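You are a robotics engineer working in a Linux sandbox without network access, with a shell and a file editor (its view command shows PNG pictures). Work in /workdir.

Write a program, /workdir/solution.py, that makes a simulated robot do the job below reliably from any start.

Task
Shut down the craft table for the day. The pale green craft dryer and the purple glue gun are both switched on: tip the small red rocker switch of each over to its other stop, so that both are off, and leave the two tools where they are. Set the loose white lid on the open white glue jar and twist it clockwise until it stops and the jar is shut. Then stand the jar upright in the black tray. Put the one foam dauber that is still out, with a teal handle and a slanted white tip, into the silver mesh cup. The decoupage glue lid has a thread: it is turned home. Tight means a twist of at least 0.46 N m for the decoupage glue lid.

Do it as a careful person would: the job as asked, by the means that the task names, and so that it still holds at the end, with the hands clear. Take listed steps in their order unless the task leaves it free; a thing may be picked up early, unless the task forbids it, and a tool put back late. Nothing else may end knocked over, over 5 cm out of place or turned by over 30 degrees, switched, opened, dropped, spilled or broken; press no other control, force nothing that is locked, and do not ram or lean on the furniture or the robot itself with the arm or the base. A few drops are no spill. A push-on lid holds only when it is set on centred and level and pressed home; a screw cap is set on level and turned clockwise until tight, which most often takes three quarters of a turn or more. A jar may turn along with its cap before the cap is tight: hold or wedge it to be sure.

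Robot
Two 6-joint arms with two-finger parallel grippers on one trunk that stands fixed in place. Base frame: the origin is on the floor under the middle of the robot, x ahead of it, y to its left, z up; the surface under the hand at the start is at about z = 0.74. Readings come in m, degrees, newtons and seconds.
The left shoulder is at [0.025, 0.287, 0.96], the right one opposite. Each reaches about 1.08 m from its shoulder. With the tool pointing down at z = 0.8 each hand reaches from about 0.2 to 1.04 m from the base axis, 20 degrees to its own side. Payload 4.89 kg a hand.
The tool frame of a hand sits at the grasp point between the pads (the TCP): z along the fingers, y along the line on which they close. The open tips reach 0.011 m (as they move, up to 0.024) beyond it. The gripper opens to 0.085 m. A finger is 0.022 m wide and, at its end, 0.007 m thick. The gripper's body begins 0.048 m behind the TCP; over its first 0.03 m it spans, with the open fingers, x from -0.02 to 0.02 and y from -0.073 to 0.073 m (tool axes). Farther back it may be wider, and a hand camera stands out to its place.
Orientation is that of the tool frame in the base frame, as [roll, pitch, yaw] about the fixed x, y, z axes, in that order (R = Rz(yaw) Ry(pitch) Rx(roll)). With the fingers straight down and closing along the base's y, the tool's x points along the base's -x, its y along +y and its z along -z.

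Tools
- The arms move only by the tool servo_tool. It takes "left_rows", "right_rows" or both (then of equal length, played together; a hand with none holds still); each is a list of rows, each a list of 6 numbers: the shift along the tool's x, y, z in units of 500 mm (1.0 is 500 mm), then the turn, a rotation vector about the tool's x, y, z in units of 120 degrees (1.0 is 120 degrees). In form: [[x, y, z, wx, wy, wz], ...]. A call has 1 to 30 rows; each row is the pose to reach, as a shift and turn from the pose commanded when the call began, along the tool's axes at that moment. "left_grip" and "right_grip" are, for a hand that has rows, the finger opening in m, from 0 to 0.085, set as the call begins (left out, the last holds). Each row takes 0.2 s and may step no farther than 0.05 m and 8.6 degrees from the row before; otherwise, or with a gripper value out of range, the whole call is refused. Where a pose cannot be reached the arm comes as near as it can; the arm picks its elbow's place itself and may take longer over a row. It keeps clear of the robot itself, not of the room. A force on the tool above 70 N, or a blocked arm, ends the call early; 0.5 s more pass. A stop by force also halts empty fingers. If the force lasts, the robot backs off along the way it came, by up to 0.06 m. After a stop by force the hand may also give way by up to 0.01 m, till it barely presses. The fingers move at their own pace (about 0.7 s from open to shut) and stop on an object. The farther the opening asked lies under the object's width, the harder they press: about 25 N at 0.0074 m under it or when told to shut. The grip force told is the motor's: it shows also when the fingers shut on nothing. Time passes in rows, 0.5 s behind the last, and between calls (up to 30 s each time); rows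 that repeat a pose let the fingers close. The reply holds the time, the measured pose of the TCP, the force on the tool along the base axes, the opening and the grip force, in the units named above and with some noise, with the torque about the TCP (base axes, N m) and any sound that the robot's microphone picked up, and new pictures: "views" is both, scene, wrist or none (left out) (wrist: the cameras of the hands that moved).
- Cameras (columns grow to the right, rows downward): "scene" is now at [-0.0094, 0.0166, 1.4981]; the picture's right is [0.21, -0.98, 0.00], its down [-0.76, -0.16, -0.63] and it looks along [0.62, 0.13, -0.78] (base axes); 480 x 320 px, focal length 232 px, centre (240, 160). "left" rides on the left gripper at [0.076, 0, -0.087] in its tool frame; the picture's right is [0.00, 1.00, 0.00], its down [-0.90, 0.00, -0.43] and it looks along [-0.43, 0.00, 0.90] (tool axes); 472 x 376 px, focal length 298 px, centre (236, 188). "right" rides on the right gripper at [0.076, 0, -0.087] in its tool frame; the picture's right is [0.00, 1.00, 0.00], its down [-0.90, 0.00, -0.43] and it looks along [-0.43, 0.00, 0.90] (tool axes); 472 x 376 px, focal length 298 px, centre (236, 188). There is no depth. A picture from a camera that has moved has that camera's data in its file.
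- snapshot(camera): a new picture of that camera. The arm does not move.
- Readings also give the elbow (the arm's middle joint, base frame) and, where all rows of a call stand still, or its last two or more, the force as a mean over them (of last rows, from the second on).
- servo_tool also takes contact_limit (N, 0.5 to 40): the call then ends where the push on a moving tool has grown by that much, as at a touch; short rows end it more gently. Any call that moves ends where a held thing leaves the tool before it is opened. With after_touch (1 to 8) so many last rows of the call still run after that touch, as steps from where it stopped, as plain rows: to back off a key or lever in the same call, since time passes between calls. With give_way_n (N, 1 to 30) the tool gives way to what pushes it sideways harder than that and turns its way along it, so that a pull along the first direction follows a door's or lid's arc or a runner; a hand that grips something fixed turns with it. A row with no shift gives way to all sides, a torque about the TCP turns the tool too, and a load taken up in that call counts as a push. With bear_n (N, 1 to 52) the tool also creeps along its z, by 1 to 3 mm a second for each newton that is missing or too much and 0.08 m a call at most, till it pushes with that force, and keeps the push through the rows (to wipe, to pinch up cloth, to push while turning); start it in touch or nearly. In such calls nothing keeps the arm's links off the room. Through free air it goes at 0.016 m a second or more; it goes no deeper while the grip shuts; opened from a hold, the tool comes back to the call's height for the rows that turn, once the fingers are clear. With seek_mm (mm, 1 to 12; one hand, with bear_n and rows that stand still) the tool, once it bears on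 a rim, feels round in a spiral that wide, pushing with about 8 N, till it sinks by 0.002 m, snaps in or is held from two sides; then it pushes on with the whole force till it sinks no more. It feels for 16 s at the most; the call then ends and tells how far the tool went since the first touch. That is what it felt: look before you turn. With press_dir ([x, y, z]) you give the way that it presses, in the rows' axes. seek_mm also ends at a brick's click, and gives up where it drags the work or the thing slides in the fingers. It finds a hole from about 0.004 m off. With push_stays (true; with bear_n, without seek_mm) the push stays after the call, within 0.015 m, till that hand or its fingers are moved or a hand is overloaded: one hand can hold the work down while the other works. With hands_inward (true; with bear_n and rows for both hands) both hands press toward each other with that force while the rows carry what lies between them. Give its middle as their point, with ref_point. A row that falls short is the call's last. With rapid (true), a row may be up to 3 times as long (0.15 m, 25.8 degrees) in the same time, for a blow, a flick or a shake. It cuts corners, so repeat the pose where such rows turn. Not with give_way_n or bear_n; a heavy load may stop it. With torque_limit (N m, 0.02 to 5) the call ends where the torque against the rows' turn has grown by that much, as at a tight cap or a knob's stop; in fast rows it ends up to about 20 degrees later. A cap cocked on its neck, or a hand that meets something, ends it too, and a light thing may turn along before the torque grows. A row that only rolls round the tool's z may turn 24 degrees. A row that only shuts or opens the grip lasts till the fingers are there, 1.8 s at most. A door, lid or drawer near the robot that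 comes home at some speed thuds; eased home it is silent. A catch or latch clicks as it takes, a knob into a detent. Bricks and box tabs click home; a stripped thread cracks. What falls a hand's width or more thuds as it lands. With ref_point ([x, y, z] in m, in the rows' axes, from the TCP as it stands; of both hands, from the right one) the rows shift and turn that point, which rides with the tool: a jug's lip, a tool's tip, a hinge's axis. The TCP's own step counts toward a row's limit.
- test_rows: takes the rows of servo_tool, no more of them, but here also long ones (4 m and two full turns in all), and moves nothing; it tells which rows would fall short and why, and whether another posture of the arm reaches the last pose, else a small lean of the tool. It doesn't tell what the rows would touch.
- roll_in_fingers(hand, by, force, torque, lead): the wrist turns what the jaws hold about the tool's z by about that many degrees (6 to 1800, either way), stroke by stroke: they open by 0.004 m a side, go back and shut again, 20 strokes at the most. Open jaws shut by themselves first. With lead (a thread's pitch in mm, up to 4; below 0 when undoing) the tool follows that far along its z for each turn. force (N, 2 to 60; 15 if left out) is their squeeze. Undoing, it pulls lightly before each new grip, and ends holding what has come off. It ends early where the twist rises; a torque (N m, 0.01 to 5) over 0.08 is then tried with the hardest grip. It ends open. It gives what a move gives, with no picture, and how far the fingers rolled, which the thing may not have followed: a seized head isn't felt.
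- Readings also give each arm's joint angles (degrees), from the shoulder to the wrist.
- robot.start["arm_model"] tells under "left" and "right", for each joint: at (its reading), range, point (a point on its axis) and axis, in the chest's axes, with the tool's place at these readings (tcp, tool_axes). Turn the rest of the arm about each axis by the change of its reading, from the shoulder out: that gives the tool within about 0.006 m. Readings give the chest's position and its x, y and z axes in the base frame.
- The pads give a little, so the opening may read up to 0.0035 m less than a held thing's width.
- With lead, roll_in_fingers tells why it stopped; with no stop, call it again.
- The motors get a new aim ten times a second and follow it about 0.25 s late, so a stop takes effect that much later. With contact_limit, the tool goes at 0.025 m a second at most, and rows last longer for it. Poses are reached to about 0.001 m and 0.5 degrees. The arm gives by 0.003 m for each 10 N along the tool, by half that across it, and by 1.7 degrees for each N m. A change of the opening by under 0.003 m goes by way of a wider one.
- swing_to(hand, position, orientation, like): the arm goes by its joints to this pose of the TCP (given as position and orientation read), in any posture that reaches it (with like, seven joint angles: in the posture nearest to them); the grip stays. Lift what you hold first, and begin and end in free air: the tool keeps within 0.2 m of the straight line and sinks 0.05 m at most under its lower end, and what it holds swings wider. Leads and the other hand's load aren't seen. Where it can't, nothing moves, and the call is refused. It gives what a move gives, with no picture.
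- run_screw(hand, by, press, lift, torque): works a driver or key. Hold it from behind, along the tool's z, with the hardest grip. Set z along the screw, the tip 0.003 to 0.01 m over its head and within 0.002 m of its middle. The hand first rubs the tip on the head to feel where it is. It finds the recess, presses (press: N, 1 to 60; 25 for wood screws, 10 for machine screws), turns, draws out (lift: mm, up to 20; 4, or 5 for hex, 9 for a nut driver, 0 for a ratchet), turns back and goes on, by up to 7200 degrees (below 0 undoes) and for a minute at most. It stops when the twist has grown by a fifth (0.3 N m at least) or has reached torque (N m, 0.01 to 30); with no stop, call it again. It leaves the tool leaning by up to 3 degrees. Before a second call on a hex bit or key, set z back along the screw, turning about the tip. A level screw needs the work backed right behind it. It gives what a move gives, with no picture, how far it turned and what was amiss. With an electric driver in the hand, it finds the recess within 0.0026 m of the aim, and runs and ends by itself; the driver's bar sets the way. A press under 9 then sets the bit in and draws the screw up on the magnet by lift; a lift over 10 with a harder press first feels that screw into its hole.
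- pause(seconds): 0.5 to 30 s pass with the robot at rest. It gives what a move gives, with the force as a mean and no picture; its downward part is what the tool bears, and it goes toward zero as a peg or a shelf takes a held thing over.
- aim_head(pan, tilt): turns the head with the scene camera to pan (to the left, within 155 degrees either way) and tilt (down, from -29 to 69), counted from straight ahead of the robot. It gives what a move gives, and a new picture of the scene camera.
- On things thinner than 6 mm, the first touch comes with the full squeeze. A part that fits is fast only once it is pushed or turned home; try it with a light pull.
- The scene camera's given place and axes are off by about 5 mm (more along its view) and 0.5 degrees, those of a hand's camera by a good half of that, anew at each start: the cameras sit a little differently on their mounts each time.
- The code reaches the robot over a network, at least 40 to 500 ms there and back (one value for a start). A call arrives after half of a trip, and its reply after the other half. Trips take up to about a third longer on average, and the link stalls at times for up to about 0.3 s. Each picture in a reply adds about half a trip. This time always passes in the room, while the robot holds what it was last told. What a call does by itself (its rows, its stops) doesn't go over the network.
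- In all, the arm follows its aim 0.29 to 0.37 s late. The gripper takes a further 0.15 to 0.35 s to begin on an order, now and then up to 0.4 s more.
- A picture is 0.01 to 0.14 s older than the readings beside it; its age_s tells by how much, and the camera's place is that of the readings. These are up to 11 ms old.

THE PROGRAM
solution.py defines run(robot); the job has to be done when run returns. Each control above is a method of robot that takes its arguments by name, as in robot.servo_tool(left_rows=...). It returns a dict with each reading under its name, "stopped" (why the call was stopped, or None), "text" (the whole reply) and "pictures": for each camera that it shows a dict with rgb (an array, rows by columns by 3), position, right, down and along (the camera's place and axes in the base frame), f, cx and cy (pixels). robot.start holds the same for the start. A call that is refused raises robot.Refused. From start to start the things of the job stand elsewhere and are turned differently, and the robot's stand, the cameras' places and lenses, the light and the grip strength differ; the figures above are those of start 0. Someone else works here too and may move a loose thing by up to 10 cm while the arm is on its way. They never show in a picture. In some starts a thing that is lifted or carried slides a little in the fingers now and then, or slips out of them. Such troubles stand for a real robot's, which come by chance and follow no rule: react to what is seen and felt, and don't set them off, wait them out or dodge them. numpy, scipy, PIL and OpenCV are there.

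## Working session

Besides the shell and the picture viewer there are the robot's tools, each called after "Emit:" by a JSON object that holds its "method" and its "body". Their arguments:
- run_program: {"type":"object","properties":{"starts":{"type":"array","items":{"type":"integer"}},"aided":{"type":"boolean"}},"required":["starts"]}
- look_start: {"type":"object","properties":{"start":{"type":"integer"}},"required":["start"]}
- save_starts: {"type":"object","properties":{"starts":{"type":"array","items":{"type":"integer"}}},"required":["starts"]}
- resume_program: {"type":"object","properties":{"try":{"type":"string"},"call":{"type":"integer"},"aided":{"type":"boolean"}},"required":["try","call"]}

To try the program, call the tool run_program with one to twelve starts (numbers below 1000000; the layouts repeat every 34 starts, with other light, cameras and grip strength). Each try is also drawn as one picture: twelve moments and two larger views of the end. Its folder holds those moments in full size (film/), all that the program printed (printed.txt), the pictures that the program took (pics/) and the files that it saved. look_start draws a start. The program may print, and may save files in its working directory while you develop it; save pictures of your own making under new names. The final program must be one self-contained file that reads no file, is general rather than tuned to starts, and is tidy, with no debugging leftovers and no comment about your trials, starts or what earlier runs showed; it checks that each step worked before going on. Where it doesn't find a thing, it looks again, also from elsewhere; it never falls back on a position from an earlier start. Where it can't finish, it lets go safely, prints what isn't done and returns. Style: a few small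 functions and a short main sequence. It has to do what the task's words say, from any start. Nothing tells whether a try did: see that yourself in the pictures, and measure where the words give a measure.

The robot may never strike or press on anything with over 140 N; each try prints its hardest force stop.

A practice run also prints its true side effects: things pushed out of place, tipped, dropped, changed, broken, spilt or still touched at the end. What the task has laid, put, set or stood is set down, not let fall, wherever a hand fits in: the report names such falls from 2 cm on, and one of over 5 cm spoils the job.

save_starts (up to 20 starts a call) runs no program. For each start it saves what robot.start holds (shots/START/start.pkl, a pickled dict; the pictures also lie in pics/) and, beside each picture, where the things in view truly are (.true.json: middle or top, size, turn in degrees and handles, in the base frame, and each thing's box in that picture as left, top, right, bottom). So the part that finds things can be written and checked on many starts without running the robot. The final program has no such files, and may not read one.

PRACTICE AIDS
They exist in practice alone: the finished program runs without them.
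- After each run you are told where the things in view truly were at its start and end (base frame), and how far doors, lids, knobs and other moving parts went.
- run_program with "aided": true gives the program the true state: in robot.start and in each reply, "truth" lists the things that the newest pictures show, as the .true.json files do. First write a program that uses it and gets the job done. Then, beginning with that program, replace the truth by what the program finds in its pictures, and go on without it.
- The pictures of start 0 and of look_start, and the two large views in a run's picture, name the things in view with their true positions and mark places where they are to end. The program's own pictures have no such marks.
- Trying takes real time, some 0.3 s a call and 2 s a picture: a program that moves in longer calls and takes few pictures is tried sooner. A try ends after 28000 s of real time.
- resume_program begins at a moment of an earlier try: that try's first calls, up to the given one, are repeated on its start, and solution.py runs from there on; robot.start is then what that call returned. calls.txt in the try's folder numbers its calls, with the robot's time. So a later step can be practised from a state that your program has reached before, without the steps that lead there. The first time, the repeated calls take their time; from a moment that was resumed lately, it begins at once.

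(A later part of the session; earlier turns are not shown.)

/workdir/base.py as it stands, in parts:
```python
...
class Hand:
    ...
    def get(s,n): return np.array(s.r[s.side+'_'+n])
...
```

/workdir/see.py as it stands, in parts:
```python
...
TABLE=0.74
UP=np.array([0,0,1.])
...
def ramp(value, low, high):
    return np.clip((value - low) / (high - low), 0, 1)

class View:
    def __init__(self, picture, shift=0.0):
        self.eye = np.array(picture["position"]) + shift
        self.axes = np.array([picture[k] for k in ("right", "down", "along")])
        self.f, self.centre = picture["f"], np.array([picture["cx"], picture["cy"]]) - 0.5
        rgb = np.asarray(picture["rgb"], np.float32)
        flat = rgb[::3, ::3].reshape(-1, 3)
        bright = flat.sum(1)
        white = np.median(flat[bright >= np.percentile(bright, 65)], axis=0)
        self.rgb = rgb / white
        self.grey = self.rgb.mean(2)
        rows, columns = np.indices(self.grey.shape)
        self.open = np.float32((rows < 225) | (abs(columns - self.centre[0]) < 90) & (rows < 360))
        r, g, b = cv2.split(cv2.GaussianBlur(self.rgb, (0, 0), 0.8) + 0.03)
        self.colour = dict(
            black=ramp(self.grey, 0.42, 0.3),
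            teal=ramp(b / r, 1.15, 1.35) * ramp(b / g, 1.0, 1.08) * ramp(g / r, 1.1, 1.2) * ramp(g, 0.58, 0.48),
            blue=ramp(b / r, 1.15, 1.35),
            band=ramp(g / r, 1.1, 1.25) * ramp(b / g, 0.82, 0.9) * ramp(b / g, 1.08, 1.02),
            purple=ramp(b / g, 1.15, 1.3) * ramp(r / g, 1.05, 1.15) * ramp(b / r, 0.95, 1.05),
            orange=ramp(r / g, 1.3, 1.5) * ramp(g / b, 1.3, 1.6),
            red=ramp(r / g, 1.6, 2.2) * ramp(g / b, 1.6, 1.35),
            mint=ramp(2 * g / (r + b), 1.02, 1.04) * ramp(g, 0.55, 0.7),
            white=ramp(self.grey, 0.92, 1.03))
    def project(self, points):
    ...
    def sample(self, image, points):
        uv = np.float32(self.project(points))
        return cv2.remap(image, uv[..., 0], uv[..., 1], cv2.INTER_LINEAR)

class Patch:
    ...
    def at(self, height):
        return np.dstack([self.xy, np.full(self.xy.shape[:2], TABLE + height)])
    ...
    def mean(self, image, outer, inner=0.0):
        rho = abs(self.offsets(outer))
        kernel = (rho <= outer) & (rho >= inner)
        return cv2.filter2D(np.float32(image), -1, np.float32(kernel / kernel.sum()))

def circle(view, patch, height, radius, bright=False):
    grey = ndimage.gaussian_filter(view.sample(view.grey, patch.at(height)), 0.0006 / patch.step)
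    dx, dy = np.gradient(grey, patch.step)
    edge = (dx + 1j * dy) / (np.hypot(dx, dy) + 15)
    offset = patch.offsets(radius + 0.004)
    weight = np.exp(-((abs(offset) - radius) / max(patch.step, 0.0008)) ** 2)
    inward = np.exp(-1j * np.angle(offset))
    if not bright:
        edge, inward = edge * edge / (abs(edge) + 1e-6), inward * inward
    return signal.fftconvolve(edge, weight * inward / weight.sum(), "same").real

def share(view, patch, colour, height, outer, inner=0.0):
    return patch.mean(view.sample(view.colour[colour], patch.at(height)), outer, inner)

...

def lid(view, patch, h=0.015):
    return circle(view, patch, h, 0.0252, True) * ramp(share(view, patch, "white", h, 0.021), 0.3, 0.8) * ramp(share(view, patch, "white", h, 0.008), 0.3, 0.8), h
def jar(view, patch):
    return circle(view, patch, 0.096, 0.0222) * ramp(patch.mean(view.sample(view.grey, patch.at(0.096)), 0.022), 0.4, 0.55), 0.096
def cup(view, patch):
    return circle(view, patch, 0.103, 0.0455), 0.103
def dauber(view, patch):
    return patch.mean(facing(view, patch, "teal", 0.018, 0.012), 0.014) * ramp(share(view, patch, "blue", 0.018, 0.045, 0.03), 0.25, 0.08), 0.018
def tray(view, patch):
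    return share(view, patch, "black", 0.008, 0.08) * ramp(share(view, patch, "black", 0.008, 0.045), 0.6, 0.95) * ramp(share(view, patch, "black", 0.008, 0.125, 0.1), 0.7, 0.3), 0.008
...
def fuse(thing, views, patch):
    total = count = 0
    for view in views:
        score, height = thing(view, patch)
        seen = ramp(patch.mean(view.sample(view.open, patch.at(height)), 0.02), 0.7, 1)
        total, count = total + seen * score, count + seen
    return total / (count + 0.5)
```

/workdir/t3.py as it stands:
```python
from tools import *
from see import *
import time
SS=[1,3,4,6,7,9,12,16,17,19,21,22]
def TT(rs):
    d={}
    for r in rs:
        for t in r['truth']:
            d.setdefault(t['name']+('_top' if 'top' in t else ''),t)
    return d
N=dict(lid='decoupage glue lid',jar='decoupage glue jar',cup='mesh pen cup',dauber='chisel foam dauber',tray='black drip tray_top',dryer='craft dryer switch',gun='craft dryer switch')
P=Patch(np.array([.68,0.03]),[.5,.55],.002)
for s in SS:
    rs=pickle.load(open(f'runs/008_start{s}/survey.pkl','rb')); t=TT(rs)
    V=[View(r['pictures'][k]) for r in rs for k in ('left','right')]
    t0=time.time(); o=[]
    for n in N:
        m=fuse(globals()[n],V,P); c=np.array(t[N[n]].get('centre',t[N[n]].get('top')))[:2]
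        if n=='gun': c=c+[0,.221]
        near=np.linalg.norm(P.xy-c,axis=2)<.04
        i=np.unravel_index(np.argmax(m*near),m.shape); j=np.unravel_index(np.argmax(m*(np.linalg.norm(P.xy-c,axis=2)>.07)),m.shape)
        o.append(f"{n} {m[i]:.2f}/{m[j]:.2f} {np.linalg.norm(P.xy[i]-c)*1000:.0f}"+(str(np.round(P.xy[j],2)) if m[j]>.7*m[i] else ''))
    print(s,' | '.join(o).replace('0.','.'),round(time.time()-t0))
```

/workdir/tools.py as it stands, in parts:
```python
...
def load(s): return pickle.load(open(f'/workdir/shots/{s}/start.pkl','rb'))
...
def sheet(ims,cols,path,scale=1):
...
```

```bash
cd /workdir && cat >> tools.py <<'E'
def TT(rs):
    d={}
    for r in rs:
        for t in r.get('truth',[]):
            d.setdefault(t['name']+('_top' if 'top' in t else ''),t)
    return d
N=dict(lid='decoupage glue lid',jar='decoupage glue jar',cup='mesh pen cup',dauber='chisel foam dauber',tray='black drip tray_top',dryer='craft dryer switch',gun='glue gun switch')
def C(t,n): return np.array(t[N[n]].get('centre',t[N[n]].get('top')))
SS=[1,3,4,6,7,9,12,16,17,19,21,22]
def survey(s): return pickle.load(open(f'/workdir/runs/008_start{s}/survey.pkl','rb'))
E
cat > t4.py <<'E'
from tools import *
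from see import *
rows=[]
for n,h,half in (('jar',.096,.06),('cup',.103,.07),('lid',.015,.06)):
  ims=[]
  for s in SS:
    rs=survey(s); t=TT(rs); c=C(t,n); P=Patch(c,half,half/70)
    for r in rs:
        for k in ('left','right'):
            V=View(r['pictures'][k])
            if V.sample(V.open,P.at(h))[50:90,50:90].mean()>.95: ims.append(np.uint8(np.clip(V.sample(V.rgb,P.at(h))*210,0,255))[:140,:140])
  rows+=ims[:30 if n=='jar' else 20]
sheet(rows,10,'v/a.png')
E
python3 t4.py
```

```text
(no output)
```

View /workdir/v/a.png

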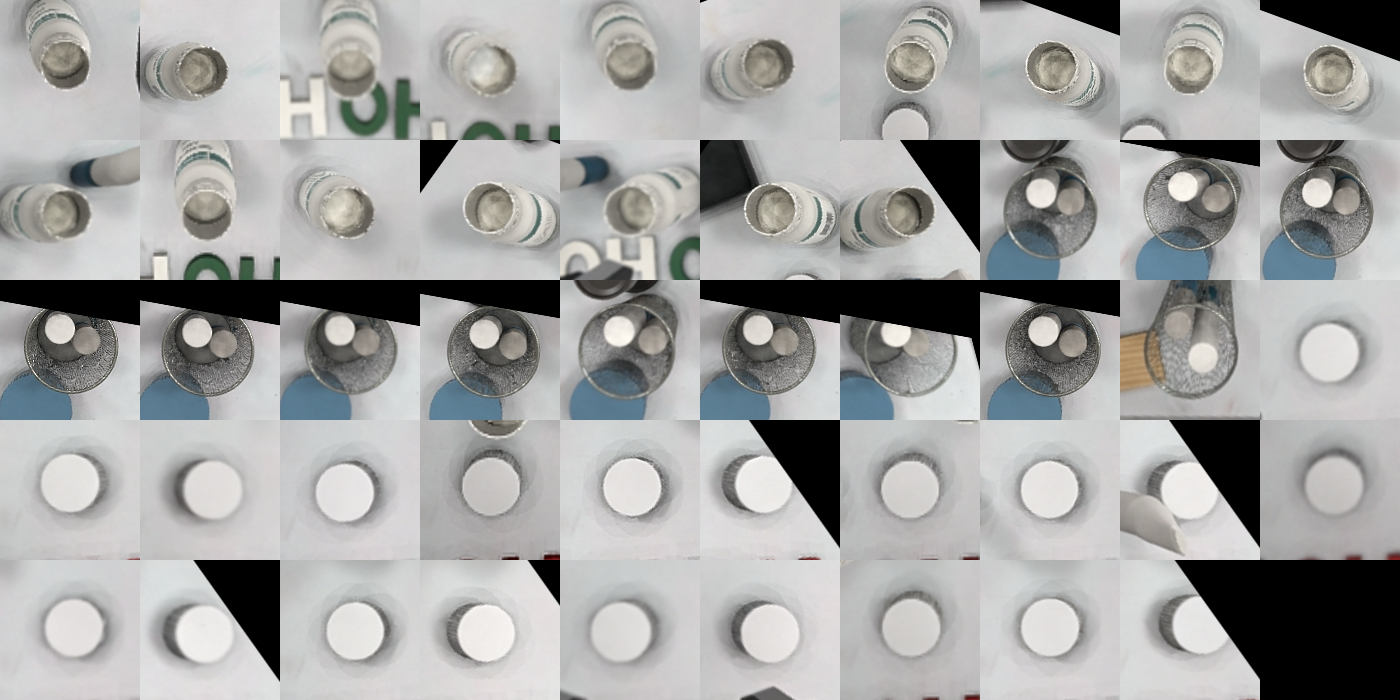

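```bash
cd /workdir && python3 - <<'E'
s=open('see.py').read()
a=s.index('def circle('); b=s.index('def share(')
s=s[:a]+'''def around(image, patch, radius, turn):
    shift = np.float32([[1, 0, radius / patch.step * turn.imag], [0, 1, radius / patch.step * turn.real]])
    return cv2.warpAffine(image, shift, image.shape[::-1], flags=cv2.INTER_LINEAR | cv2.WARP_INVERSE_MAP)

TURNS = np.exp(2j * np.pi * np.arange(32) / 32)
def disc(view, patch, height, radius, gap=0.002):
    grey = view.sample(view.grey, patch.at(height))
    return np.mean([ramp(around(grey, patch, radius - gap, t) - around(grey, patch, radius + gap, t), 0.01, 0.08) for t in TURNS], 0)

def rim(view, patch, height, radius):
    dy, dx = (view.sample(view.grey, patch.at(height) + d) - view.sample(view.grey, patch.at(height) - d) for d in ([0, .0007, 0], [.0007, 0, 0]))
    blur = lambda a: ndimage.gaussian_filter(a, 0.001 / patch.step)
    energy = blur(dx * dx + dy * dy) + 0.02 ** 2
    cos, sin = blur(dx * dx - dy * dy) / energy, blur(2 * dx * dy) / energy
    return np.mean([ramp(around(cos * (t * t).real + sin * (t * t).imag, patch, radius, t), 0.1, 0.7) for t in TURNS], 0)

'''+s[b:]
a=s.index('def lid('); b=s.index('def dauber(')
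s=s[:a]+'''def lid(view, patch, h=0.015):
    grey = view.sample(view.grey, patch.at(h))
    spread = patch.mean(abs(grey - patch.mean(grey, 0.006)), 0.017)
    return disc(view, patch, h, 0.0252) ** 3 * ramp(spread, 0.03, 0.015) * ramp(patch.mean(grey, 0.02), 0.75, 0.9), h
def jar(view, patch):
    return rim(view, patch, 0.096, 0.0215) ** 2 * ramp(share(view, patch, "cream", 0.096, 0.019), 0.2, 0.6), 0.096
def cup(view, patch):
    return rim(view, patch, 0.103, 0.0455) ** 2 * ramp(share(view, patch, "grey", 0.103, 0.042), 0.2, 0.5), 0.103
'''+s[b:]
s=s.replace('''            white=ramp''','''            cream=ramp(g / b, 1.02, 1.05) * ramp(r / g, 0.97, 1.0) * ramp(r / b, 1.4, 1.25) * ramp(g, 0.3, 0.4) * ramp(g, 1.05, 0.92),
            grey=ramp(abs(r / b - 1), 0.2, 0.12) * ramp(g, 0.22, 0.3) * ramp(g, 0.92, 0.8),
            white=ramp''')
s=s.replace("total + seen * score,","total + seen * ndimage.maximum_filter(score, 5),")
open('see.py','w').write(s)
s=open('t3.py').read()
s=s.replace("for n in N:","for n in ('lid','jar','cup'):")
open('t3.py','w').write(s)
E
python3 t3.py
```

```text
1 lid .76/.16 7 | jar .52/.21 9 | cup .57/.24 4 5
3 lid .80/.25 6 | jar .49/.32 2 | cup .58/.19 9 4
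4 lid .70/.19 6 | jar .67/.21 8 | cup .55/.27 9 4
6 lid .82/.20 3 | jar .61/.18 6 | cup .35/.26 8[.4  .18] 4
7 lid .79/.20 6 | jar .57/.13 6 | cup .45/.30 7 5
9 lid .85/.24 2 | jar .54/.19 6 | cup .38/.29 4[.4  .18] 5
12 lid .80/.25 2 | jar .56/.24 6 | cup .58/.23 2 4
16 lid .80/.23 6 | jar .56/.29 5 | cup .58/.23 8 5
17 lid .64/.19 7 | jar .55/.25 10 | cup .45/.26 6 5
19 lid .80/.19 6 | jar .56/.13 4 | cup .29/.15 4 5
21 lid .82/.24 6 | jar .59/.26 8 | cup .55/.28 4 4
22 lid .72/.26 6 | jar .59/.22 5 | cup .46/.29 7 4
```

```bash
cd /workdir && cat > arm.py <<'E'
def tool(yaw=0.0, lean=0.0, roll=0.0):
    """Tool axes with the fingers leaning from straight down towards yaw, rolled about their length."""
    return Rotation.from_euler("ZYZ", [yaw, 180 - lean, roll], degrees=True).as_matrix()


def heading(degrees):
    return np.array([np.cos(np.radians(degrees)), np.sin(np.radians(degrees)), 0.0])


def above(place, height):
    return np.array([place[0], place[1], TABLE + height])


class Arm:
    def __init__(self, robot, side):
        self.robot, self.side, self.sign = robot, side, 1 if side == "left" else -1
        self.model = {key: np.array(value) for key, value in robot.start["arm_model"][side].items()}
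        self.chest = np.array(robot.start["chest position"])
        self.mount = np.zeros(3)
        self.note(robot.start)

    def note(self, reply):
        self.reply = reply
        self.position = self.read("position")
        self.axes = Rotation.from_euler("xyz", self.read("orientation"), degrees=True).as_matrix()
        self.width = float(self.read("gripper_width"))
        return reply

    def read(self, name):
        return np.array(self.reply[f"{self.side}_{name}"])

    def kinematics(self, joints):
        turn, shift, points, axes = np.eye(3), self.chest, [], []
        for axis, point, angle in zip(self.model["axis"], self.model["point"], np.radians(joints - self.model["at"])):
            points.append(turn @ point + shift)
            axes.append(turn @ axis)
            turn = turn @ cv2.Rodrigues(axis * angle)[0]
            shift = points[-1] - turn @ point
        return turn @ self.model["tcp"] + shift, turn @ self.model["tool_axes"].T, np.array(points), np.array(axes)

    def joints_for(self, position, axes, joints):
        for _ in range(40):
            at, facing, points, hinges = self.kinematics(joints)
            error = np.r_[position - at, 0.3 * Rotation.from_matrix(axes @ facing.T).as_rotvec()]
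            if np.linalg.norm(error) < 5e-4:
                return joints
            jacobian = np.vstack([np.cross(hinges, at - points).T, 0.3 * hinges.T]) * (np.ptp(self.model["range"], axis=1) > 1)
            step = np.degrees(jacobian.T @ np.linalg.solve(jacobian @ jacobian.T + 1e-4 * np.eye(6), error))
            joints = np.clip(joints + step * min(1, 25 / abs(step).max()), *self.model["range"].T)
        return None

    def move(self, position, axes=None, grip=None, step=0.04, **options):
        shift = self.axes.T @ (position - self.position)
        turn = Rotation.from_matrix(self.axes.T @ (self.axes if axes is None else axes)).as_rotvec(degrees=True)
        count = min(int(max(np.linalg.norm(shift) / step, np.linalg.norm(turn) / 8)) + 1, 29)
        options[self.side + "_rows"] = [(np.r_[shift / 0.5, turn / 120] * min(k / count, 1)).tolist() for k in range(1, count + 2)]
        if grip is not None:
            options[self.side + "_grip"] = grip
        return self.note(self.robot.servo_tool(**options))

    def settle(self, position, axes, **options):
        for _ in range(4):
            self.move(position, axes, **options)
            if np.linalg.norm(self.position - position) < 0.0006 and abs(self.axes - axes).max() < 0.006:
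                break

    def grip(self, width):
        return self.note(self.robot.servo_tool(**{self.side + "_rows": [[0.0] * 6] * 3, self.side + "_grip": width}))

    def park(self):
        self.move(above(self.position, max(0.3, self.position[2] - TABLE)))
        self.move(np.array([0.36, self.sign * 0.42, 1.1]), tool(), grip=0.085)
E
cat > exp.py <<'E'
import pickle
def T(r,n):
    for t in r['truth']:
        if t['name']==n and 'centre' in t: return np.array(t['centre'])
def run(robot):
    L,R=Arm(robot,'left'),Arm(robot,'right')
    L.park();R.park()
    out={'survey':[]}; known={}
    def keep(r):
        for t in r['truth']:
            if 'centre' in t: known[t['name']]=np.array(t['centre'])
        return r
    for a in (L,R):
        for x,lean in ((.42,-15),(.58,-10),(.74,0),(.88,10)):
            out['survey'].append(keep(a.move(np.array([x,a.sign*.2,1.08]),tool(0,lean),views='wrist')))
        if a is L:
            c=known['mesh pen cup']
            a.settle(above(c,.22),tool(0,15 if c[0]>.95 else 0)); out['cup']=a.move(a.position,views='wrist')
            if 'chisel foam dauber' in known:
                c=known['chisel foam dauber']
                a.move(above(c,.22),tool(-30,15));out['dauber']=a.move(above(c,.15),tool(-30,15),views='wrist')
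        a.park()
    lid=known['decoupage glue lid']; jar=known['decoupage glue jar']
    k=int(round(jar[0]*1000+jar[1]*1000))%2
    a=L if (k and jar[1]>-.15) else R; out['side']=a.side
    a.move(above(jar,.25),tool())
    a.settle(above(jar,.2),tool()); out['jar']=keep(a.move(a.position,views='wrist'))
    a.settle(above(lid,.2),tool()); out['lid2']=keep(a.move(a.position,views='wrist'))
    lid=known['decoupage glue lid']
    a.settle(above(lid,.11),tool()); out['lid']=keep(a.move(a.position,views='wrist'))
    lid=known['decoupage glue lid']
    a.settle(above(lid,.05),tool(),grip=.075)
    a.move(above(lid,.0245),contact_limit=5); a.grip(0.0); w=a.width; z0=a.position[2]
    a.move(above(lid,.22)); jar=known['decoupage glue jar']
    a.settle(above(jar,.21),tool()); out['held']=r=keep(a.move(a.position,views='wrist'))
    jar=known['decoupage glue jar']; off=T(r,'decoupage glue lid')-a.position
    e=[.001,.002,.003,.004,.005][int(round(jar[0]*1000))%5]*heading(int(jar[1]*1e5)%360)
    a.settle(above(jar-off+e,.135),tool())
    r=a.move(a.position-UP*.035,step=.003,contact_limit=4,views='wrist'); out['set']=r
    print('e',np.round(e*1000,1),'z',a.position[2],r['stopped'],'F',a.read('force'),'lid-jar',np.round((T(r,'decoupage glue lid')-T(r,'decoupage glue jar'))*1000),'jar moved',np.round((T(r,'decoupage glue jar')-jar)*1000))
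    a.grip(.075); a.move(above(a.position,.2),grip=.085); out['on']=r=a.move(a.position,views='wrist')
    print([(np.round((np.array(t['centre'])-jar)*1000),t['tilt']) for t in r['truth'] if t['name']=='decoupage glue lid'])
    pickle.dump(out,open('data.pkl','wb'))
E
(sed -n 1,6p see.py; cat arm.py exp.py) > solution.py; python3 -c "
import solution as S, base, numpy as np
print(abs(S.tool(60,52,-55)-base.tool(60,52,-55)).max())
from tools import *
print(load(0)['arm_model']['left']['range'])"
```

```text
0.0
[[-170.0, 170.0], [-95.0, 112.0], [0.0, 0.0], [2.0, 164.0], [-66.0, 273.0], [-170.0, 170.0], [-175.0, 175.0]]
```

Emit:
{"method": "run_program", "body": {"starts": [2,3,5,8,10,19,22,13], "aided": true}}

```text
start 2: the program ran to its end; ended at 87 s after 50 calls; force stops 0; side effects: none; picture: runs/009_start2/film.png
truly, at the start (base frame, m): craft dryer switch middle [0.896, -0.176, 0.801], turned to 10.0 degrees (shut -10.0, open 10.0); glue gun switch middle [0.969, 0.045, 0.753], turned to 10.0 degrees (shut -10.0, open 10.0); decoupage glue jar middle [0.472, 0.013, 0.788], turned 82.0 degrees; black drip tray top [0.291, 0.03, 0.743], turned 162.0 degrees; chisel foam dauber middle [0.603, -0.146, 0.76], turned 27.0 degrees; mesh pen cup middle [0.818, 0.289, 0.792], turned -90.0 degrees; house-shaped wooden box middle [0.643, 0.261, 0.758], turned -130.0 degrees; chisel foam dauber head middle [0.6, -0.147, 0.803]; masking tape roll middle [0.42, 0.2, 0.746], turned -90.0 degrees; red house plaque middle [0.639, 0.257, 0.749], turned -130.0 degrees; black candle holder middle [0.738, 0.27, 0.799], turned -90.0 degrees; decoupage glue lid middle [0.61, 0.03, 0.747], turned -90.0 degrees; round foam dauber head middle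 [0.802, 0.278, 0.804]; red h letter middle [0.71, 0.065, 0.743], turned -86.0 degrees; white o letter middle [0.714, -0.251, 0.743], turned -94.0 degrees; white h letter middle [0.71, -0.191, 0.743], turned -87.0 degrees
truly, at the end (base frame, m): craft dryer switch middle [0.896, -0.176, 0.801], turned to 10.0 degrees (shut -10.0, open 10.0); decoupage glue jar middle [0.472, 0.013, 0.788], turned 82.0 degrees; black drip tray top [0.291, 0.03, 0.743], turned 162.0 degrees; chisel foam dauber middle [0.603, -0.146, 0.76], turned 27.0 degrees; mesh pen cup middle [0.818, 0.289, 0.792], turned -90.0 degrees; decoupage glue lid middle [0.472, 0.013, 0.835], turned -91.0 degrees; chisel foam dauber head middle [0.6, -0.147, 0.803]; black drip tray middle [0.291, 0.031, 0.748], turned 162.0 degrees; masking tape roll middle [0.42, 0.2, 0.746], turned -90.0 degrees; red o letter middle [0.714, 0.005, 0.743], turned -95.0 degrees; red h letter middle [0.71, 0.065, 0.743], turned -86.0 degrees; green h letter middle [0.714, -0.063, 0.743], turned -92.0 degrees; house-shaped wooden box middle [0.643, 0.261, 0.758], turned -130.0 degrees; red house plaque middle [0.639, 0.257, 0.749], turned -130.0 degrees; green o letter middle [0.71, -0.123, 0.743], turned -84.0 degrees; white h letter middle [0.71, -0.191, 0.743], turned -87.0 degrees
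truly, parts that move: craft dryer switch turns from -10 (shut) to 10 (open) degrees: 10 at the start, 10 to 10 on the way, 10 at the end; glue gun switch turns from -10 (shut) to 10 (open) degrees: 10 at the start, 10 to 10 on the way, 10 at the end; glue stick in the gun slides from 0 (shut) to 48 (open) mm: 0 at the start, 0 to 0 on the way, 0 at the end; glue gun trigger turns from 0 (shut) to 16 (open) degrees: -0 at the start, -0 to -0 on the way, -0 at the end
e [-2.3 -1.9  0. ] z 0.8595 stopped in row 8 (left hand): the force on the tool changed by as much as was asked; the commanded pose now lies on the row's line, as far along as the tool got F [0.5 0.1 1.3] lid-jar [-2. -1. 55.] jar moved [0. 0. 0.]
[(array([ 0.,  0., 47.]), 0)]

start 3: the program ran to its end; ended at 98 s after 54 calls; force stops 0; side effects: none; picture: runs/009_start3/film.png
truly, at the start (base frame, m): craft dryer switch middle [0.896, -0.276, 0.801], turned to 10.0 degrees (shut -10.0, open 10.0); glue gun switch middle [0.969, -0.055, 0.753], turned to 10.0 degrees (shut -10.0, open 10.0); decoupage glue jar middle [0.607, -0.24, 0.788], turned -98.0 degrees; black drip tray top [0.345, -0.133, 0.743], turned 25.0 degrees; chisel foam dauber middle [0.496, -0.001, 0.76], turned -16.0 degrees; mesh pen cup middle [0.818, 0.189, 0.792], turned -90.0 degrees; chisel foam dauber head middle [0.493, 0.0, 0.803]; house-shaped wooden box middle [0.643, 0.161, 0.758], turned -130.0 degrees; red house plaque middle [0.639, 0.157, 0.749], turned -130.0 degrees; black candle holder middle [0.737, 0.17, 0.799], turned -90.0 degrees; masking tape roll middle [0.42, 0.1, 0.746], turned -90.0 degrees; round foam dauber head middle [0.802, 0.178, 0.804]; decoupage glue lid middle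 [0.61, -0.07, 0.747], turned -90.0 degrees; short foam dauber head middle [0.817, 0.208, 0.793]; red h letter middle [0.71, -0.035, 0.743], turned -86.0 degrees; round foam dauber middle [0.802, 0.178, 0.759], turned -90.0 degrees
truly, at the end (base frame, m): decoupage glue jar middle [0.607, -0.24, 0.788], turned -98.0 degrees; black drip tray top [0.345, -0.133, 0.743], turned 25.0 degrees; chisel foam dauber middle [0.496, -0.001, 0.76], turned -16.0 degrees; mesh pen cup middle [0.818, 0.189, 0.792], turned -90.0 degrees; white o letter middle [0.714, -0.351, 0.743], turned -94.0 degrees; white h letter middle [0.71, -0.291, 0.743], turned -87.0 degrees; green o letter middle [0.71, -0.223, 0.743], turned -84.0 degrees; green h letter middle [0.714, -0.163, 0.743], turned -92.0 degrees; craft dryer middle [0.899, -0.275, 0.77], turned -177.0 degrees; decoupage glue lid middle [0.612, -0.073, 0.747], turned -121.0 degrees; red o letter middle [0.714, -0.095, 0.743], turned -95.0 degrees; black drip tray middle [0.346, -0.134, 0.748], turned 25.0 degrees; red h letter middle [0.71, -0.035, 0.743], turned -86.0 degrees; chisel foam dauber head middle [0.493, 0.0, 0.803]
truly, parts that move: craft dryer switch turns from -10 (shut) to 10 (open) degrees: 10 at the start, 10 to 10 on the way, 10 at the end; glue gun switch turns from -10 (shut) to 10 (open) degrees: 10 at the start, 10 to 10 on the way, 10 at the end; glue stick in the gun slides from 0 (shut) to 48 (open) mm: 0 at the start, 0 to 0 on the way, 0 at the end; glue gun trigger turns from 0 (shut) to 16 (open) degrees: -0 at the start, -0 to -0 on the way, -0 at the end
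e [-1.5  2.6  0. ] z 0.8393 None F [ 0.8 -0.3  0.1] lid-jar [  5. 167. -41.] jar moved [0. 0. 0.]
[(array([  5., 167., -41.]), 0)]

start 5: the program ran to its end; ended at 103 s after 55 calls; force stops 0; side effects: none; picture: runs/009_start5/film.png
truly, at the start (base frame, m): craft dryer switch middle [0.896, -0.276, 0.801], turned to 10.0 degrees (shut -10.0, open 10.0); decoupage glue jar middle [0.554, -0.231, 0.788], turned -63.0 degrees; black drip tray top [0.361, -0.079, 0.743], turned 7.0 degrees; chisel foam dauber middle [0.502, -0.37, 0.76], turned 168.0 degrees; mesh pen cup middle [0.818, 0.189, 0.792], turned -90.0 degrees; chisel foam dauber head middle [0.505, -0.371, 0.803]; white o letter middle [0.714, -0.351, 0.743], turned -94.0 degrees; white h letter middle [0.71, -0.291, 0.743], turned -87.0 degrees; masking tape roll middle [0.42, 0.1, 0.746], turned -90.0 degrees; green o letter middle [0.71, -0.223, 0.743], turned -84.0 degrees; house-shaped wooden box middle [0.643, 0.161, 0.758], turned -130.0 degrees; red house plaque middle [0.639, 0.157, 0.749], turned -130.0 degrees; decoupage glue lid middle [0.61, -0.07, 0.747], turned -90.0 degrees; green h letter middle [0.714, -0.163, 0.743], turned -92.0 degrees; black drip tray middle [0.361, -0.081, 0.748], turned 7.0 degrees
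truly, at the end (base frame, m): decoupage glue jar middle [0.554, -0.231, 0.788], turned -63.0 degrees; black drip tray top [0.361, -0.079, 0.743], turned 7.0 degrees; chisel foam dauber middle [0.502, -0.37, 0.76], turned 168.0 degrees; mesh pen cup middle [0.818, 0.189, 0.792], turned -90.0 degrees; decoupage glue lid middle [0.56, -0.238, 0.838], turned -93.0 degrees; chisel foam dauber head middle [0.505, -0.371, 0.803]; green o letter middle [0.71, -0.223, 0.743], turned -84.0 degrees; white h letter middle [0.71, -0.291, 0.743], turned -87.0 degrees; green h letter middle [0.714, -0.163, 0.743], turned -92.0 degrees; white o letter middle [0.714, -0.351, 0.743], turned -94.0 degrees; red o letter middle [0.714, -0.095, 0.743], turned -95.0 degrees; black drip tray middle [0.361, -0.081, 0.748], turned 7.0 degrees; red h letter middle [0.71, -0.035, 0.743], turned -86.0 degrees; craft dryer middle [0.899, -0.275, 0.77], turned -177.0 degrees; masking tape roll middle [0.42, 0.1, 0.746], turned -90.0 degrees; hot glue gun middle [0.894, -0.055, 0.803], turned 178.0 degrees
truly, parts that move: craft dryer switch turns from -10 (shut) to 10 (open) degrees: 10 at the start, 10 to 10 on the way, 10 at the end; glue gun switch turns from -10 (shut) to 10 (open) degrees: 10 at the start, 10 to 10 on the way, 10 at the end; glue stick in the gun slides from 0 (shut) to 48 (open) mm: 0 at the start, 0 to 0 on the way, 0 at the end; glue gun trigger turns from 0 (shut) to 16 (open) degrees: -0 at the start, -0 to -0 on the way, -0 at the end
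e [ 2.5 -4.3  0. ] z 0.8607 stopped in row 7 (right hand): the force on the tool changed by as much as was asked; the commanded pose now lies on the row's line, as far along as the tool got F [-0.5 -1.   0. ] lid-jar [ 3. -5. 55.] jar moved [0. 0. 0.]
[(array([ 6., -7., 50.]), 29)]

start 8: the program ran to its end; ended at 97 s after 55 calls; force stops 0; side effects: none; picture: runs/009_start8/film.png
truly, at the start (base frame, m): craft dryer switch middle [0.946, -0.226, 0.801], turned to 10.0 degrees (shut -10.0, open 10.0); glue gun switch middle [1.019, -0.005, 0.753], turned to 10.0 degrees (shut -10.0, open 10.0); decoupage glue jar middle [0.529, -0.075, 0.788], turned 83.0 degrees; black drip tray top [0.352, -0.136, 0.743], turned 39.0 degrees; chisel foam dauber middle [0.538, -0.311, 0.76], turned 53.0 degrees; mesh pen cup middle [0.868, 0.239, 0.792], turned -90.0 degrees; chisel foam dauber head middle [0.536, -0.314, 0.803]; house-shaped wooden box middle [0.693, 0.211, 0.758], turned -130.0 degrees; red house plaque middle [0.689, 0.207, 0.749], turned -130.0 degrees; black candle holder middle [0.788, 0.22, 0.799], turned -90.0 degrees; masking tape roll middle [0.47, 0.15, 0.746], turned -90.0 degrees; white o letter middle [0.764, -0.301, 0.743], turned -94.0 degrees; white h letter middle [0.76, -0.241, 0.743], turned -87.0 degrees; round foam dauber head middle [0.852, 0.228, 0.804]; short foam dauber head middle [0.867, 0.258, 0.793]; green o letter middle [0.76, -0.173, 0.743], turned -84.0 degrees
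truly, at the end (base frame, m): decoupage glue jar middle [0.529, -0.075, 0.788], turned 83.0 degrees; black drip tray top [0.352, -0.136, 0.743], turned 39.0 degrees; chisel foam dauber middle [0.538, -0.311, 0.76], turned 53.0 degrees; mesh pen cup middle [0.868, 0.239, 0.792], turned -90.0 degrees; decoupage glue lid middle [0.611, -0.04, 0.747], turned 58.0 degrees; black drip tray middle [0.353, -0.137, 0.748], turned 39.0 degrees; chisel foam dauber head middle [0.536, -0.314, 0.803]; masking tape roll middle [0.47, 0.15, 0.746], turned -90.0 degrees; red o letter middle [0.764, -0.045, 0.743], turned -95.0 degrees; green h letter middle [0.764, -0.113, 0.743], turned -92.0 degrees; red h letter middle [0.76, 0.015, 0.743], turned -86.0 degrees; green o letter middle [0.76, -0.173, 0.743], turned -84.0 degrees; white h letter middle [0.76, -0.241, 0.743], turned -87.0 degrees; house-shaped wooden box middle [0.693, 0.211, 0.758], turned -130.0 degrees; red house plaque middle [0.689, 0.207, 0.749], turned -130.0 degrees; white o letter middle [0.764, -0.301, 0.743], turned -94.0 degrees
truly, parts that move: craft dryer switch turns from -10 (shut) to 10 (open) degrees: 10 at the start, 10 to 10 on the way, 10 at the end; glue gun switch turns from -10 (shut) to 10 (open) degrees: 10 at the start, 10 to 10 on the way, 10 at the end; glue stick in the gun slides from 0 (shut) to 48 (open) mm: 0 at the start, 0 to 0 on the way, 0 at the end; glue gun trigger turns from 0 (shut) to 16 (open) degrees: -0 at the start, -0 to -0 on the way, -0 at the end
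e [2.5 4.3 0. ] z 0.859 stopped in row 8 (right hand): the force on the tool changed by as much as was asked; the commanded pose now lies on the row's line, as far along as the tool got F [-0.5 -0.1  0.5] lid-jar [ 2.  5. 56.] jar moved [0. 0. 0.]
[(array([ 82.,  35., -41.]), 180)]

start 10: the program ran to its end; ended at 82 s after 53 calls; force stops 0; side effects: none; picture: runs/009_start10/film.png
truly, at the start (base frame, m): craft dryer switch middle [0.896, -0.176, 0.801], turned to 10.0 degrees (shut -10.0, open 10.0); decoupage glue jar middle [0.522, -0.144, 0.788], turned -10.0 degrees; black drip tray top [0.306, -0.029, 0.743], turned 161.0 degrees; chisel foam dauber middle [0.65, -0.053, 0.76], turned 48.0 degrees; mesh pen cup middle [0.818, 0.289, 0.792], turned -90.0 degrees; chisel foam dauber head middle [0.647, -0.056, 0.803]; white o letter middle [0.714, -0.251, 0.743], turned -94.0 degrees; white h letter middle [0.71, -0.191, 0.743], turned -87.0 degrees; house-shaped wooden box middle [0.643, 0.261, 0.758], turned -130.0 degrees; red house plaque middle [0.639, 0.257, 0.749], turned -130.0 degrees; masking tape roll middle [0.42, 0.2, 0.746], turned -90.0 degrees; green o letter middle [0.71, -0.123, 0.743], turned -84.0 degrees; black candle holder middle [0.738, 0.27, 0.799], turned -90.0 degrees; decoupage glue lid middle [0.61, 0.03, 0.747], turned -90.0 degrees; green h letter middle [0.714, -0.063, 0.743], turned -92.0 degrees; round foam dauber head middle [0.802, 0.278, 0.804]
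truly, at the end (base frame, m): craft dryer switch middle [0.896, -0.176, 0.801], turned to 10.0 degrees (shut -10.0, open 10.0); decoupage glue jar middle [0.522, -0.144, 0.788], turned -10.0 degrees; black drip tray top [0.306, -0.029, 0.743], turned 161.0 degrees; chisel foam dauber middle [0.65, -0.053, 0.76], turned 48.0 degrees; mesh pen cup middle [0.818, 0.289, 0.792], turned -90.0 degrees; decoupage glue lid middle [0.528, -0.145, 0.838], turned -90.0 degrees; chisel foam dauber head middle [0.647, -0.056, 0.803]; green o letter middle [0.71, -0.123, 0.743], turned -84.0 degrees; white h letter middle [0.71, -0.191, 0.743], turned -87.0 degrees; green h letter middle [0.714, -0.063, 0.743], turned -92.0 degrees; white o letter middle [0.714, -0.251, 0.743], turned -94.0 degrees; red o letter middle [0.714, 0.005, 0.743], turned -95.0 degrees; black drip tray middle [0.306, -0.028, 0.748], turned 161.0 degrees; red h letter middle [0.71, 0.065, 0.743], turned -86.0 degrees; masking tape roll middle [0.42, 0.2, 0.746], turned -90.0 degrees; craft dryer middle [0.899, -0.175, 0.77], turned -177.0 degrees
truly, parts that move: craft dryer switch turns from -10 (shut) to 10 (open) degrees: 10 at the start, 10 to 10 on the way, 10 at the end; glue gun switch turns from -10 (shut) to 10 (open) degrees: 10 at the start, 10 to 10 on the way, 10 at the end; glue gun trigger turns from 0 (shut) to 16 (open) degrees: -0 at the start, -0 to -0 on the way, -0 at the end; glue stick in the gun slides from 0 (shut) to 48 (open) mm: 0 at the start, 0 to 0 on the way, 0 at the end
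e [3.  0.1 0. ] z 0.8593 stopped in row 8 (right hand): the force on the tool changed by as much as was asked; the commanded pose now lies on the row's line, as far along as the tool got F [ 1.1 -0.6 -0.6] lid-jar [ 5.  0. 55.] jar moved [0. 0. 0.]
[(array([ 6., -1., 50.]), 24)]

start 19: the program ran to its end; ended at 90 s after 59 calls; force stops 0; side effects: none; picture: runs/009_start19/film.png
truly, at the start (base frame, m): craft dryer switch middle [0.896, -0.076, 0.801], turned to 10.0 degrees (shut -10.0, open 10.0); glue gun switch middle [0.969, 0.145, 0.753], turned to 10.0 degrees (shut -10.0, open 10.0); decoupage glue jar middle [0.628, -0.038, 0.788], turned 0.0 degrees; black drip tray top [0.464, -0.005, 0.743], turned 18.0 degrees; chisel foam dauber middle [0.603, -0.131, 0.76], turned -135.0 degrees; mesh pen cup middle [0.818, 0.389, 0.792], turned -90.0 degrees; chisel foam dauber head middle [0.606, -0.129, 0.803]; house-shaped wooden box middle [0.643, 0.361, 0.758], turned -130.0 degrees; red house plaque middle [0.639, 0.357, 0.749], turned -130.0 degrees; masking tape roll middle [0.42, 0.3, 0.746], turned -90.0 degrees; black candle holder middle [0.738, 0.37, 0.799], turned -90.0 degrees; decoupage glue lid middle [0.61, 0.13, 0.747], turned -90.0 degrees; white o letter middle [0.714, -0.151, 0.743], turned -94.0 degrees; black drip tray middle [0.464, -0.007, 0.748], turned 18.0 degrees; round foam dauber head middle [0.802, 0.378, 0.804]; red h letter middle [0.71, 0.165, 0.743], turned -86.0 degrees
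truly, at the end (base frame, m): craft dryer switch middle [0.896, -0.076, 0.801], turned to 10.0 degrees (shut -10.0, open 10.0); decoupage glue jar middle [0.628, -0.038, 0.788], turned 0.0 degrees; black drip tray top [0.464, -0.005, 0.743], turned 18.0 degrees; chisel foam dauber middle [0.603, -0.131, 0.76], turned -135.0 degrees; mesh pen cup middle [0.818, 0.389, 0.792], turned -90.0 degrees; decoupage glue lid middle [0.62, -0.036, 0.838], turned -91.0 degrees; chisel foam dauber head middle [0.606, -0.129, 0.803]; green o letter middle [0.71, -0.023, 0.743], turned -84.0 degrees; white h letter middle [0.71, -0.091, 0.743], turned -87.0 degrees; green h letter middle [0.714, 0.037, 0.743], turned -92.0 degrees; white o letter middle [0.714, -0.151, 0.743], turned -94.0 degrees; black drip tray middle [0.464, -0.007, 0.748], turned 18.0 degrees; red o letter middle [0.714, 0.105, 0.743], turned -95.0 degrees; red h letter middle [0.71, 0.165, 0.743], turned -86.0 degrees; craft dryer middle [0.899, -0.075, 0.77], turned -177.0 degrees; hot glue gun middle [0.894, 0.145, 0.803], turned 178.0 degrees
truly, parts that move: craft dryer switch turns from -10 (shut) to 10 (open) degrees: 10 at the start, 10 to 10 on the way, 10 at the end; glue gun switch turns from -10 (shut) to 10 (open) degrees: 10 at the start, 10 to 10 on the way, 10 at the end; glue gun trigger turns from 0 (shut) to 16 (open) degrees: -0 at the start, -0 to -0 on the way, -0 at the end; glue stick in the gun slides from 0 (shut) to 48 (open) mm: 0 at the start, 0 to 0 on the way, 0 at the end
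e [-3.8  1.4  0. ] z 0.8586 stopped in row 8 (right hand): the force on the tool changed by as much as was asked; the commanded pose now lies on the row's line, as far along as the tool got F [ 0.5 -0.4  0.9] lid-jar [-5.  2. 55.] jar moved [0. 0. 0.]
[(array([-8.,  2., 50.]), 28)]

start 22: the program ran to its end; ended at 91 s after 52 calls; force stops 0; side effects: none; picture: runs/009_start22/film.png
truly, at the start (base frame, m): craft dryer switch middle [0.896, -0.226, 0.801], turned to 10.0 degrees (shut -10.0, open 10.0); glue gun switch middle [0.969, -0.005, 0.753], turned to 10.0 degrees (shut -10.0, open 10.0); decoupage glue jar middle [0.497, -0.13, 0.788], turned 66.0 degrees; black drip tray top [0.294, 0.176, 0.743], turned 176.0 degrees; chisel foam dauber middle [0.571, -0.078, 0.76], turned -2.0 degrees; mesh pen cup middle [1.032, 0.225, 0.792], turned 89.0 degrees; chisel foam dauber head middle [0.567, -0.078, 0.803]; black candle holder middle [0.738, 0.22, 0.799], turned -90.0 degrees; house-shaped wooden box middle [0.643, 0.211, 0.758], turned -130.0 degrees; red house plaque middle [0.639, 0.207, 0.749], turned -130.0 degrees; masking tape roll middle [0.42, 0.15, 0.746], turned -90.0 degrees; decoupage glue lid middle [0.61, -0.02, 0.747], turned -90.0 degrees; green o letter middle [0.71, -0.173, 0.743], turned -84.0 degrees; white h letter middle [0.71, -0.241, 0.743], turned -87.0 degrees; green h letter middle [0.714, -0.113, 0.743], turned -92.0 degrees; white o letter middle [0.714, -0.301, 0.743], turned -94.0 degrees
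truly, at the end (base frame, m): craft dryer switch middle [0.896, -0.226, 0.801], turned to 10.0 degrees (shut -10.0, open 10.0); decoupage glue jar middle [0.497, -0.13, 0.788], turned 66.0 degrees; black drip tray top [0.294, 0.176, 0.743], turned 176.0 degrees; chisel foam dauber middle [0.571, -0.078, 0.76], turned -2.0 degrees; decoupage glue lid middle [0.497, -0.13, 0.835], turned -90.0 degrees; chisel foam dauber head middle [0.567, -0.078, 0.803]; green o letter middle [0.71, -0.173, 0.743], turned -84.0 degrees; green h letter middle [0.714, -0.113, 0.743], turned -92.0 degrees; red o letter middle [0.714, -0.045, 0.743], turned -95.0 degrees; white h letter middle [0.71, -0.241, 0.743], turned -87.0 degrees; red h letter middle [0.71, 0.015, 0.743], turned -86.0 degrees; white o letter middle [0.714, -0.301, 0.743], turned -94.0 degrees; masking tape roll middle [0.42, 0.15, 0.746], turned -90.0 degrees; red house plaque middle [0.639, 0.207, 0.749], turned -130.0 degrees; house-shaped wooden box middle [0.643, 0.211, 0.758], turned -130.0 degrees; black drip tray middle [0.294, 0.177, 0.748], turned 176.0 degrees
truly, parts that move: craft dryer switch turns from -10 (shut) to 10 (open) degrees: 10 at the start, 10 to 10 on the way, 10 at the end; glue gun switch turns from -10 (shut) to 10 (open) degrees: 10 at the start, 10 to 10 on the way, 10 at the end; glue stick in the gun slides from 0 (shut) to 48 (open) mm: 0 at the start, 0 to 0 on the way, 0 at the end; glue gun trigger turns from 0 (shut) to 16 (open) degrees: -0 at the start, -0 to -0 on the way, -0 at the end
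e [ 2.3 -1.9  0. ] z 0.8594 stopped in row 8 (left hand): the force on the tool changed by as much as was asked; the commanded pose now lies on the row's line, as far along as the tool got F [-0.5  0.   0.5] lid-jar [ 1. -2. 55.] jar moved [0. 0. 0.]
[(array([ 0.,  0., 47.]), 0)]

start 13: the program ran to its end; ended at 90 s after 55 calls; force stops 0; side effects: none; picture: runs/009_start13/film.png
truly, at the start (base frame, m): craft dryer switch middle [0.946, -0.226, 0.801], turned to 10.0 degrees (shut -10.0, open 10.0); decoupage glue jar middle [0.659, -0.182, 0.788], turned -117.0 degrees; black drip tray top [0.352, -0.153, 0.743], turned -21.0 degrees; chisel foam dauber middle [0.518, -0.226, 0.76], turned -53.0 degrees; mesh pen cup middle [0.868, 0.239, 0.792], turned -90.0 degrees; chisel foam dauber head middle [0.516, -0.223, 0.803]; masking tape roll middle [0.47, 0.15, 0.746], turned -90.0 degrees; house-shaped wooden box middle [0.693, 0.211, 0.758], turned -130.0 degrees; red house plaque middle [0.689, 0.207, 0.749], turned -130.0 degrees; black candle holder middle [0.788, 0.22, 0.799], turned -90.0 degrees; decoupage glue lid middle [0.66, -0.02, 0.747], turned -90.0 degrees
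truly, at the end (base frame, m): decoupage glue jar middle [0.659, -0.182, 0.788], turned -117.0 degrees; black drip tray top [0.352, -0.153, 0.743], turned -21.0 degrees; chisel foam dauber middle [0.518, -0.226, 0.76], turned -53.0 degrees; mesh pen cup middle [0.868, 0.239, 0.792], turned -90.0 degrees; chisel foam dauber head middle [0.516, -0.223, 0.803]; decoupage glue lid middle [0.581, -0.158, 0.747], turned -134.0 degrees; green o letter middle [0.76, -0.173, 0.743], turned -84.0 degrees; white h letter middle [0.76, -0.241, 0.743], turned -87.0 degrees; green h letter middle [0.764, -0.113, 0.743], turned -92.0 degrees; white o letter middle [0.764, -0.301, 0.743], turned -94.0 degrees; red o letter middle [0.764, -0.045, 0.743], turned -95.0 degrees; red h letter middle [0.76, 0.015, 0.743], turned -86.0 degrees; craft dryer middle [0.949, -0.225, 0.77], turned -177.0 degrees; black drip tray middle [0.351, -0.154, 0.748], turned -21.0 degrees; hot glue gun middle [0.944, -0.005, 0.803], turned 178.0 degrees; house-shaped wooden box middle [0.693, 0.211, 0.758], turned -130.0 degrees
truly, parts that move: craft dryer switch turns from -10 (shut) to 10 (open) degrees: 10 at the start, 10 to 10 on the way, 10 at the end; glue gun switch turns from -10 (shut) to 10 (open) degrees: 10 at the start, 10 to 10 on the way, 10 at the end; glue stick in the gun slides from 0 (shut) to 48 (open) mm: 0 at the start, 0 to 0 on the way, 0 at the end; glue gun trigger turns from 0 (shut) to 16 (open) degrees: -0 at the start, -0 to -0 on the way, -0 at the end
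e [-4.7  1.7  0. ] z 0.8581 stopped in row 8 (right hand): the force on the tool changed by as much as was asked; the commanded pose now lies on the row's line, as far along as the tool got F [1.  0.6 0. ] lid-jar [-6.  1. 55.] jar moved [0. 0. 0.]
[(array([-78.,  24., -41.]), 180)]
```

```bash
cd /workdir
tail -22 runs/009_start3/calls.txt | cut -c1-330; cat > t4.py <<'E'
from tools import *
ims=[]
for s in (2,3,8):
    d=pickle.load(open(f'runs/009_start{s}/data.pkl','rb'))
    for k in ('cup','dauber','jar','lid','held','on'):
        ims.append(list(d[k]['pictures'].values())[0]['rgb'])
sheet(ims,6,'v/a.png',0.66)
E
python3 t4.py
```

```text
33 62.8 s servo_tool
34 64.0 s servo_tool
35 65.8 s servo_tool
36 67.1 s servo_tool
37 68.7 s servo_tool
38 70.0 s servo_tool
39 72.0 s servo_tool
40 73.9 s servo_tool
41 76.0 s servo_tool
42 77.2 s servo_tool
43 79.0 s servo_tool
44 80.3 s servo_tool
45 81.6 s servo_tool
46 82.9 s servo_tool
47 85.0 s servo_tool
48 86.3 s servo_tool
49 87.6 s servo_tool
50 88.9 s servo_tool
51 92.3 s servo_tool
52 94.7 s servo_tool
53 96.4 s servo_tool
54 97.8 s servo_tool
```

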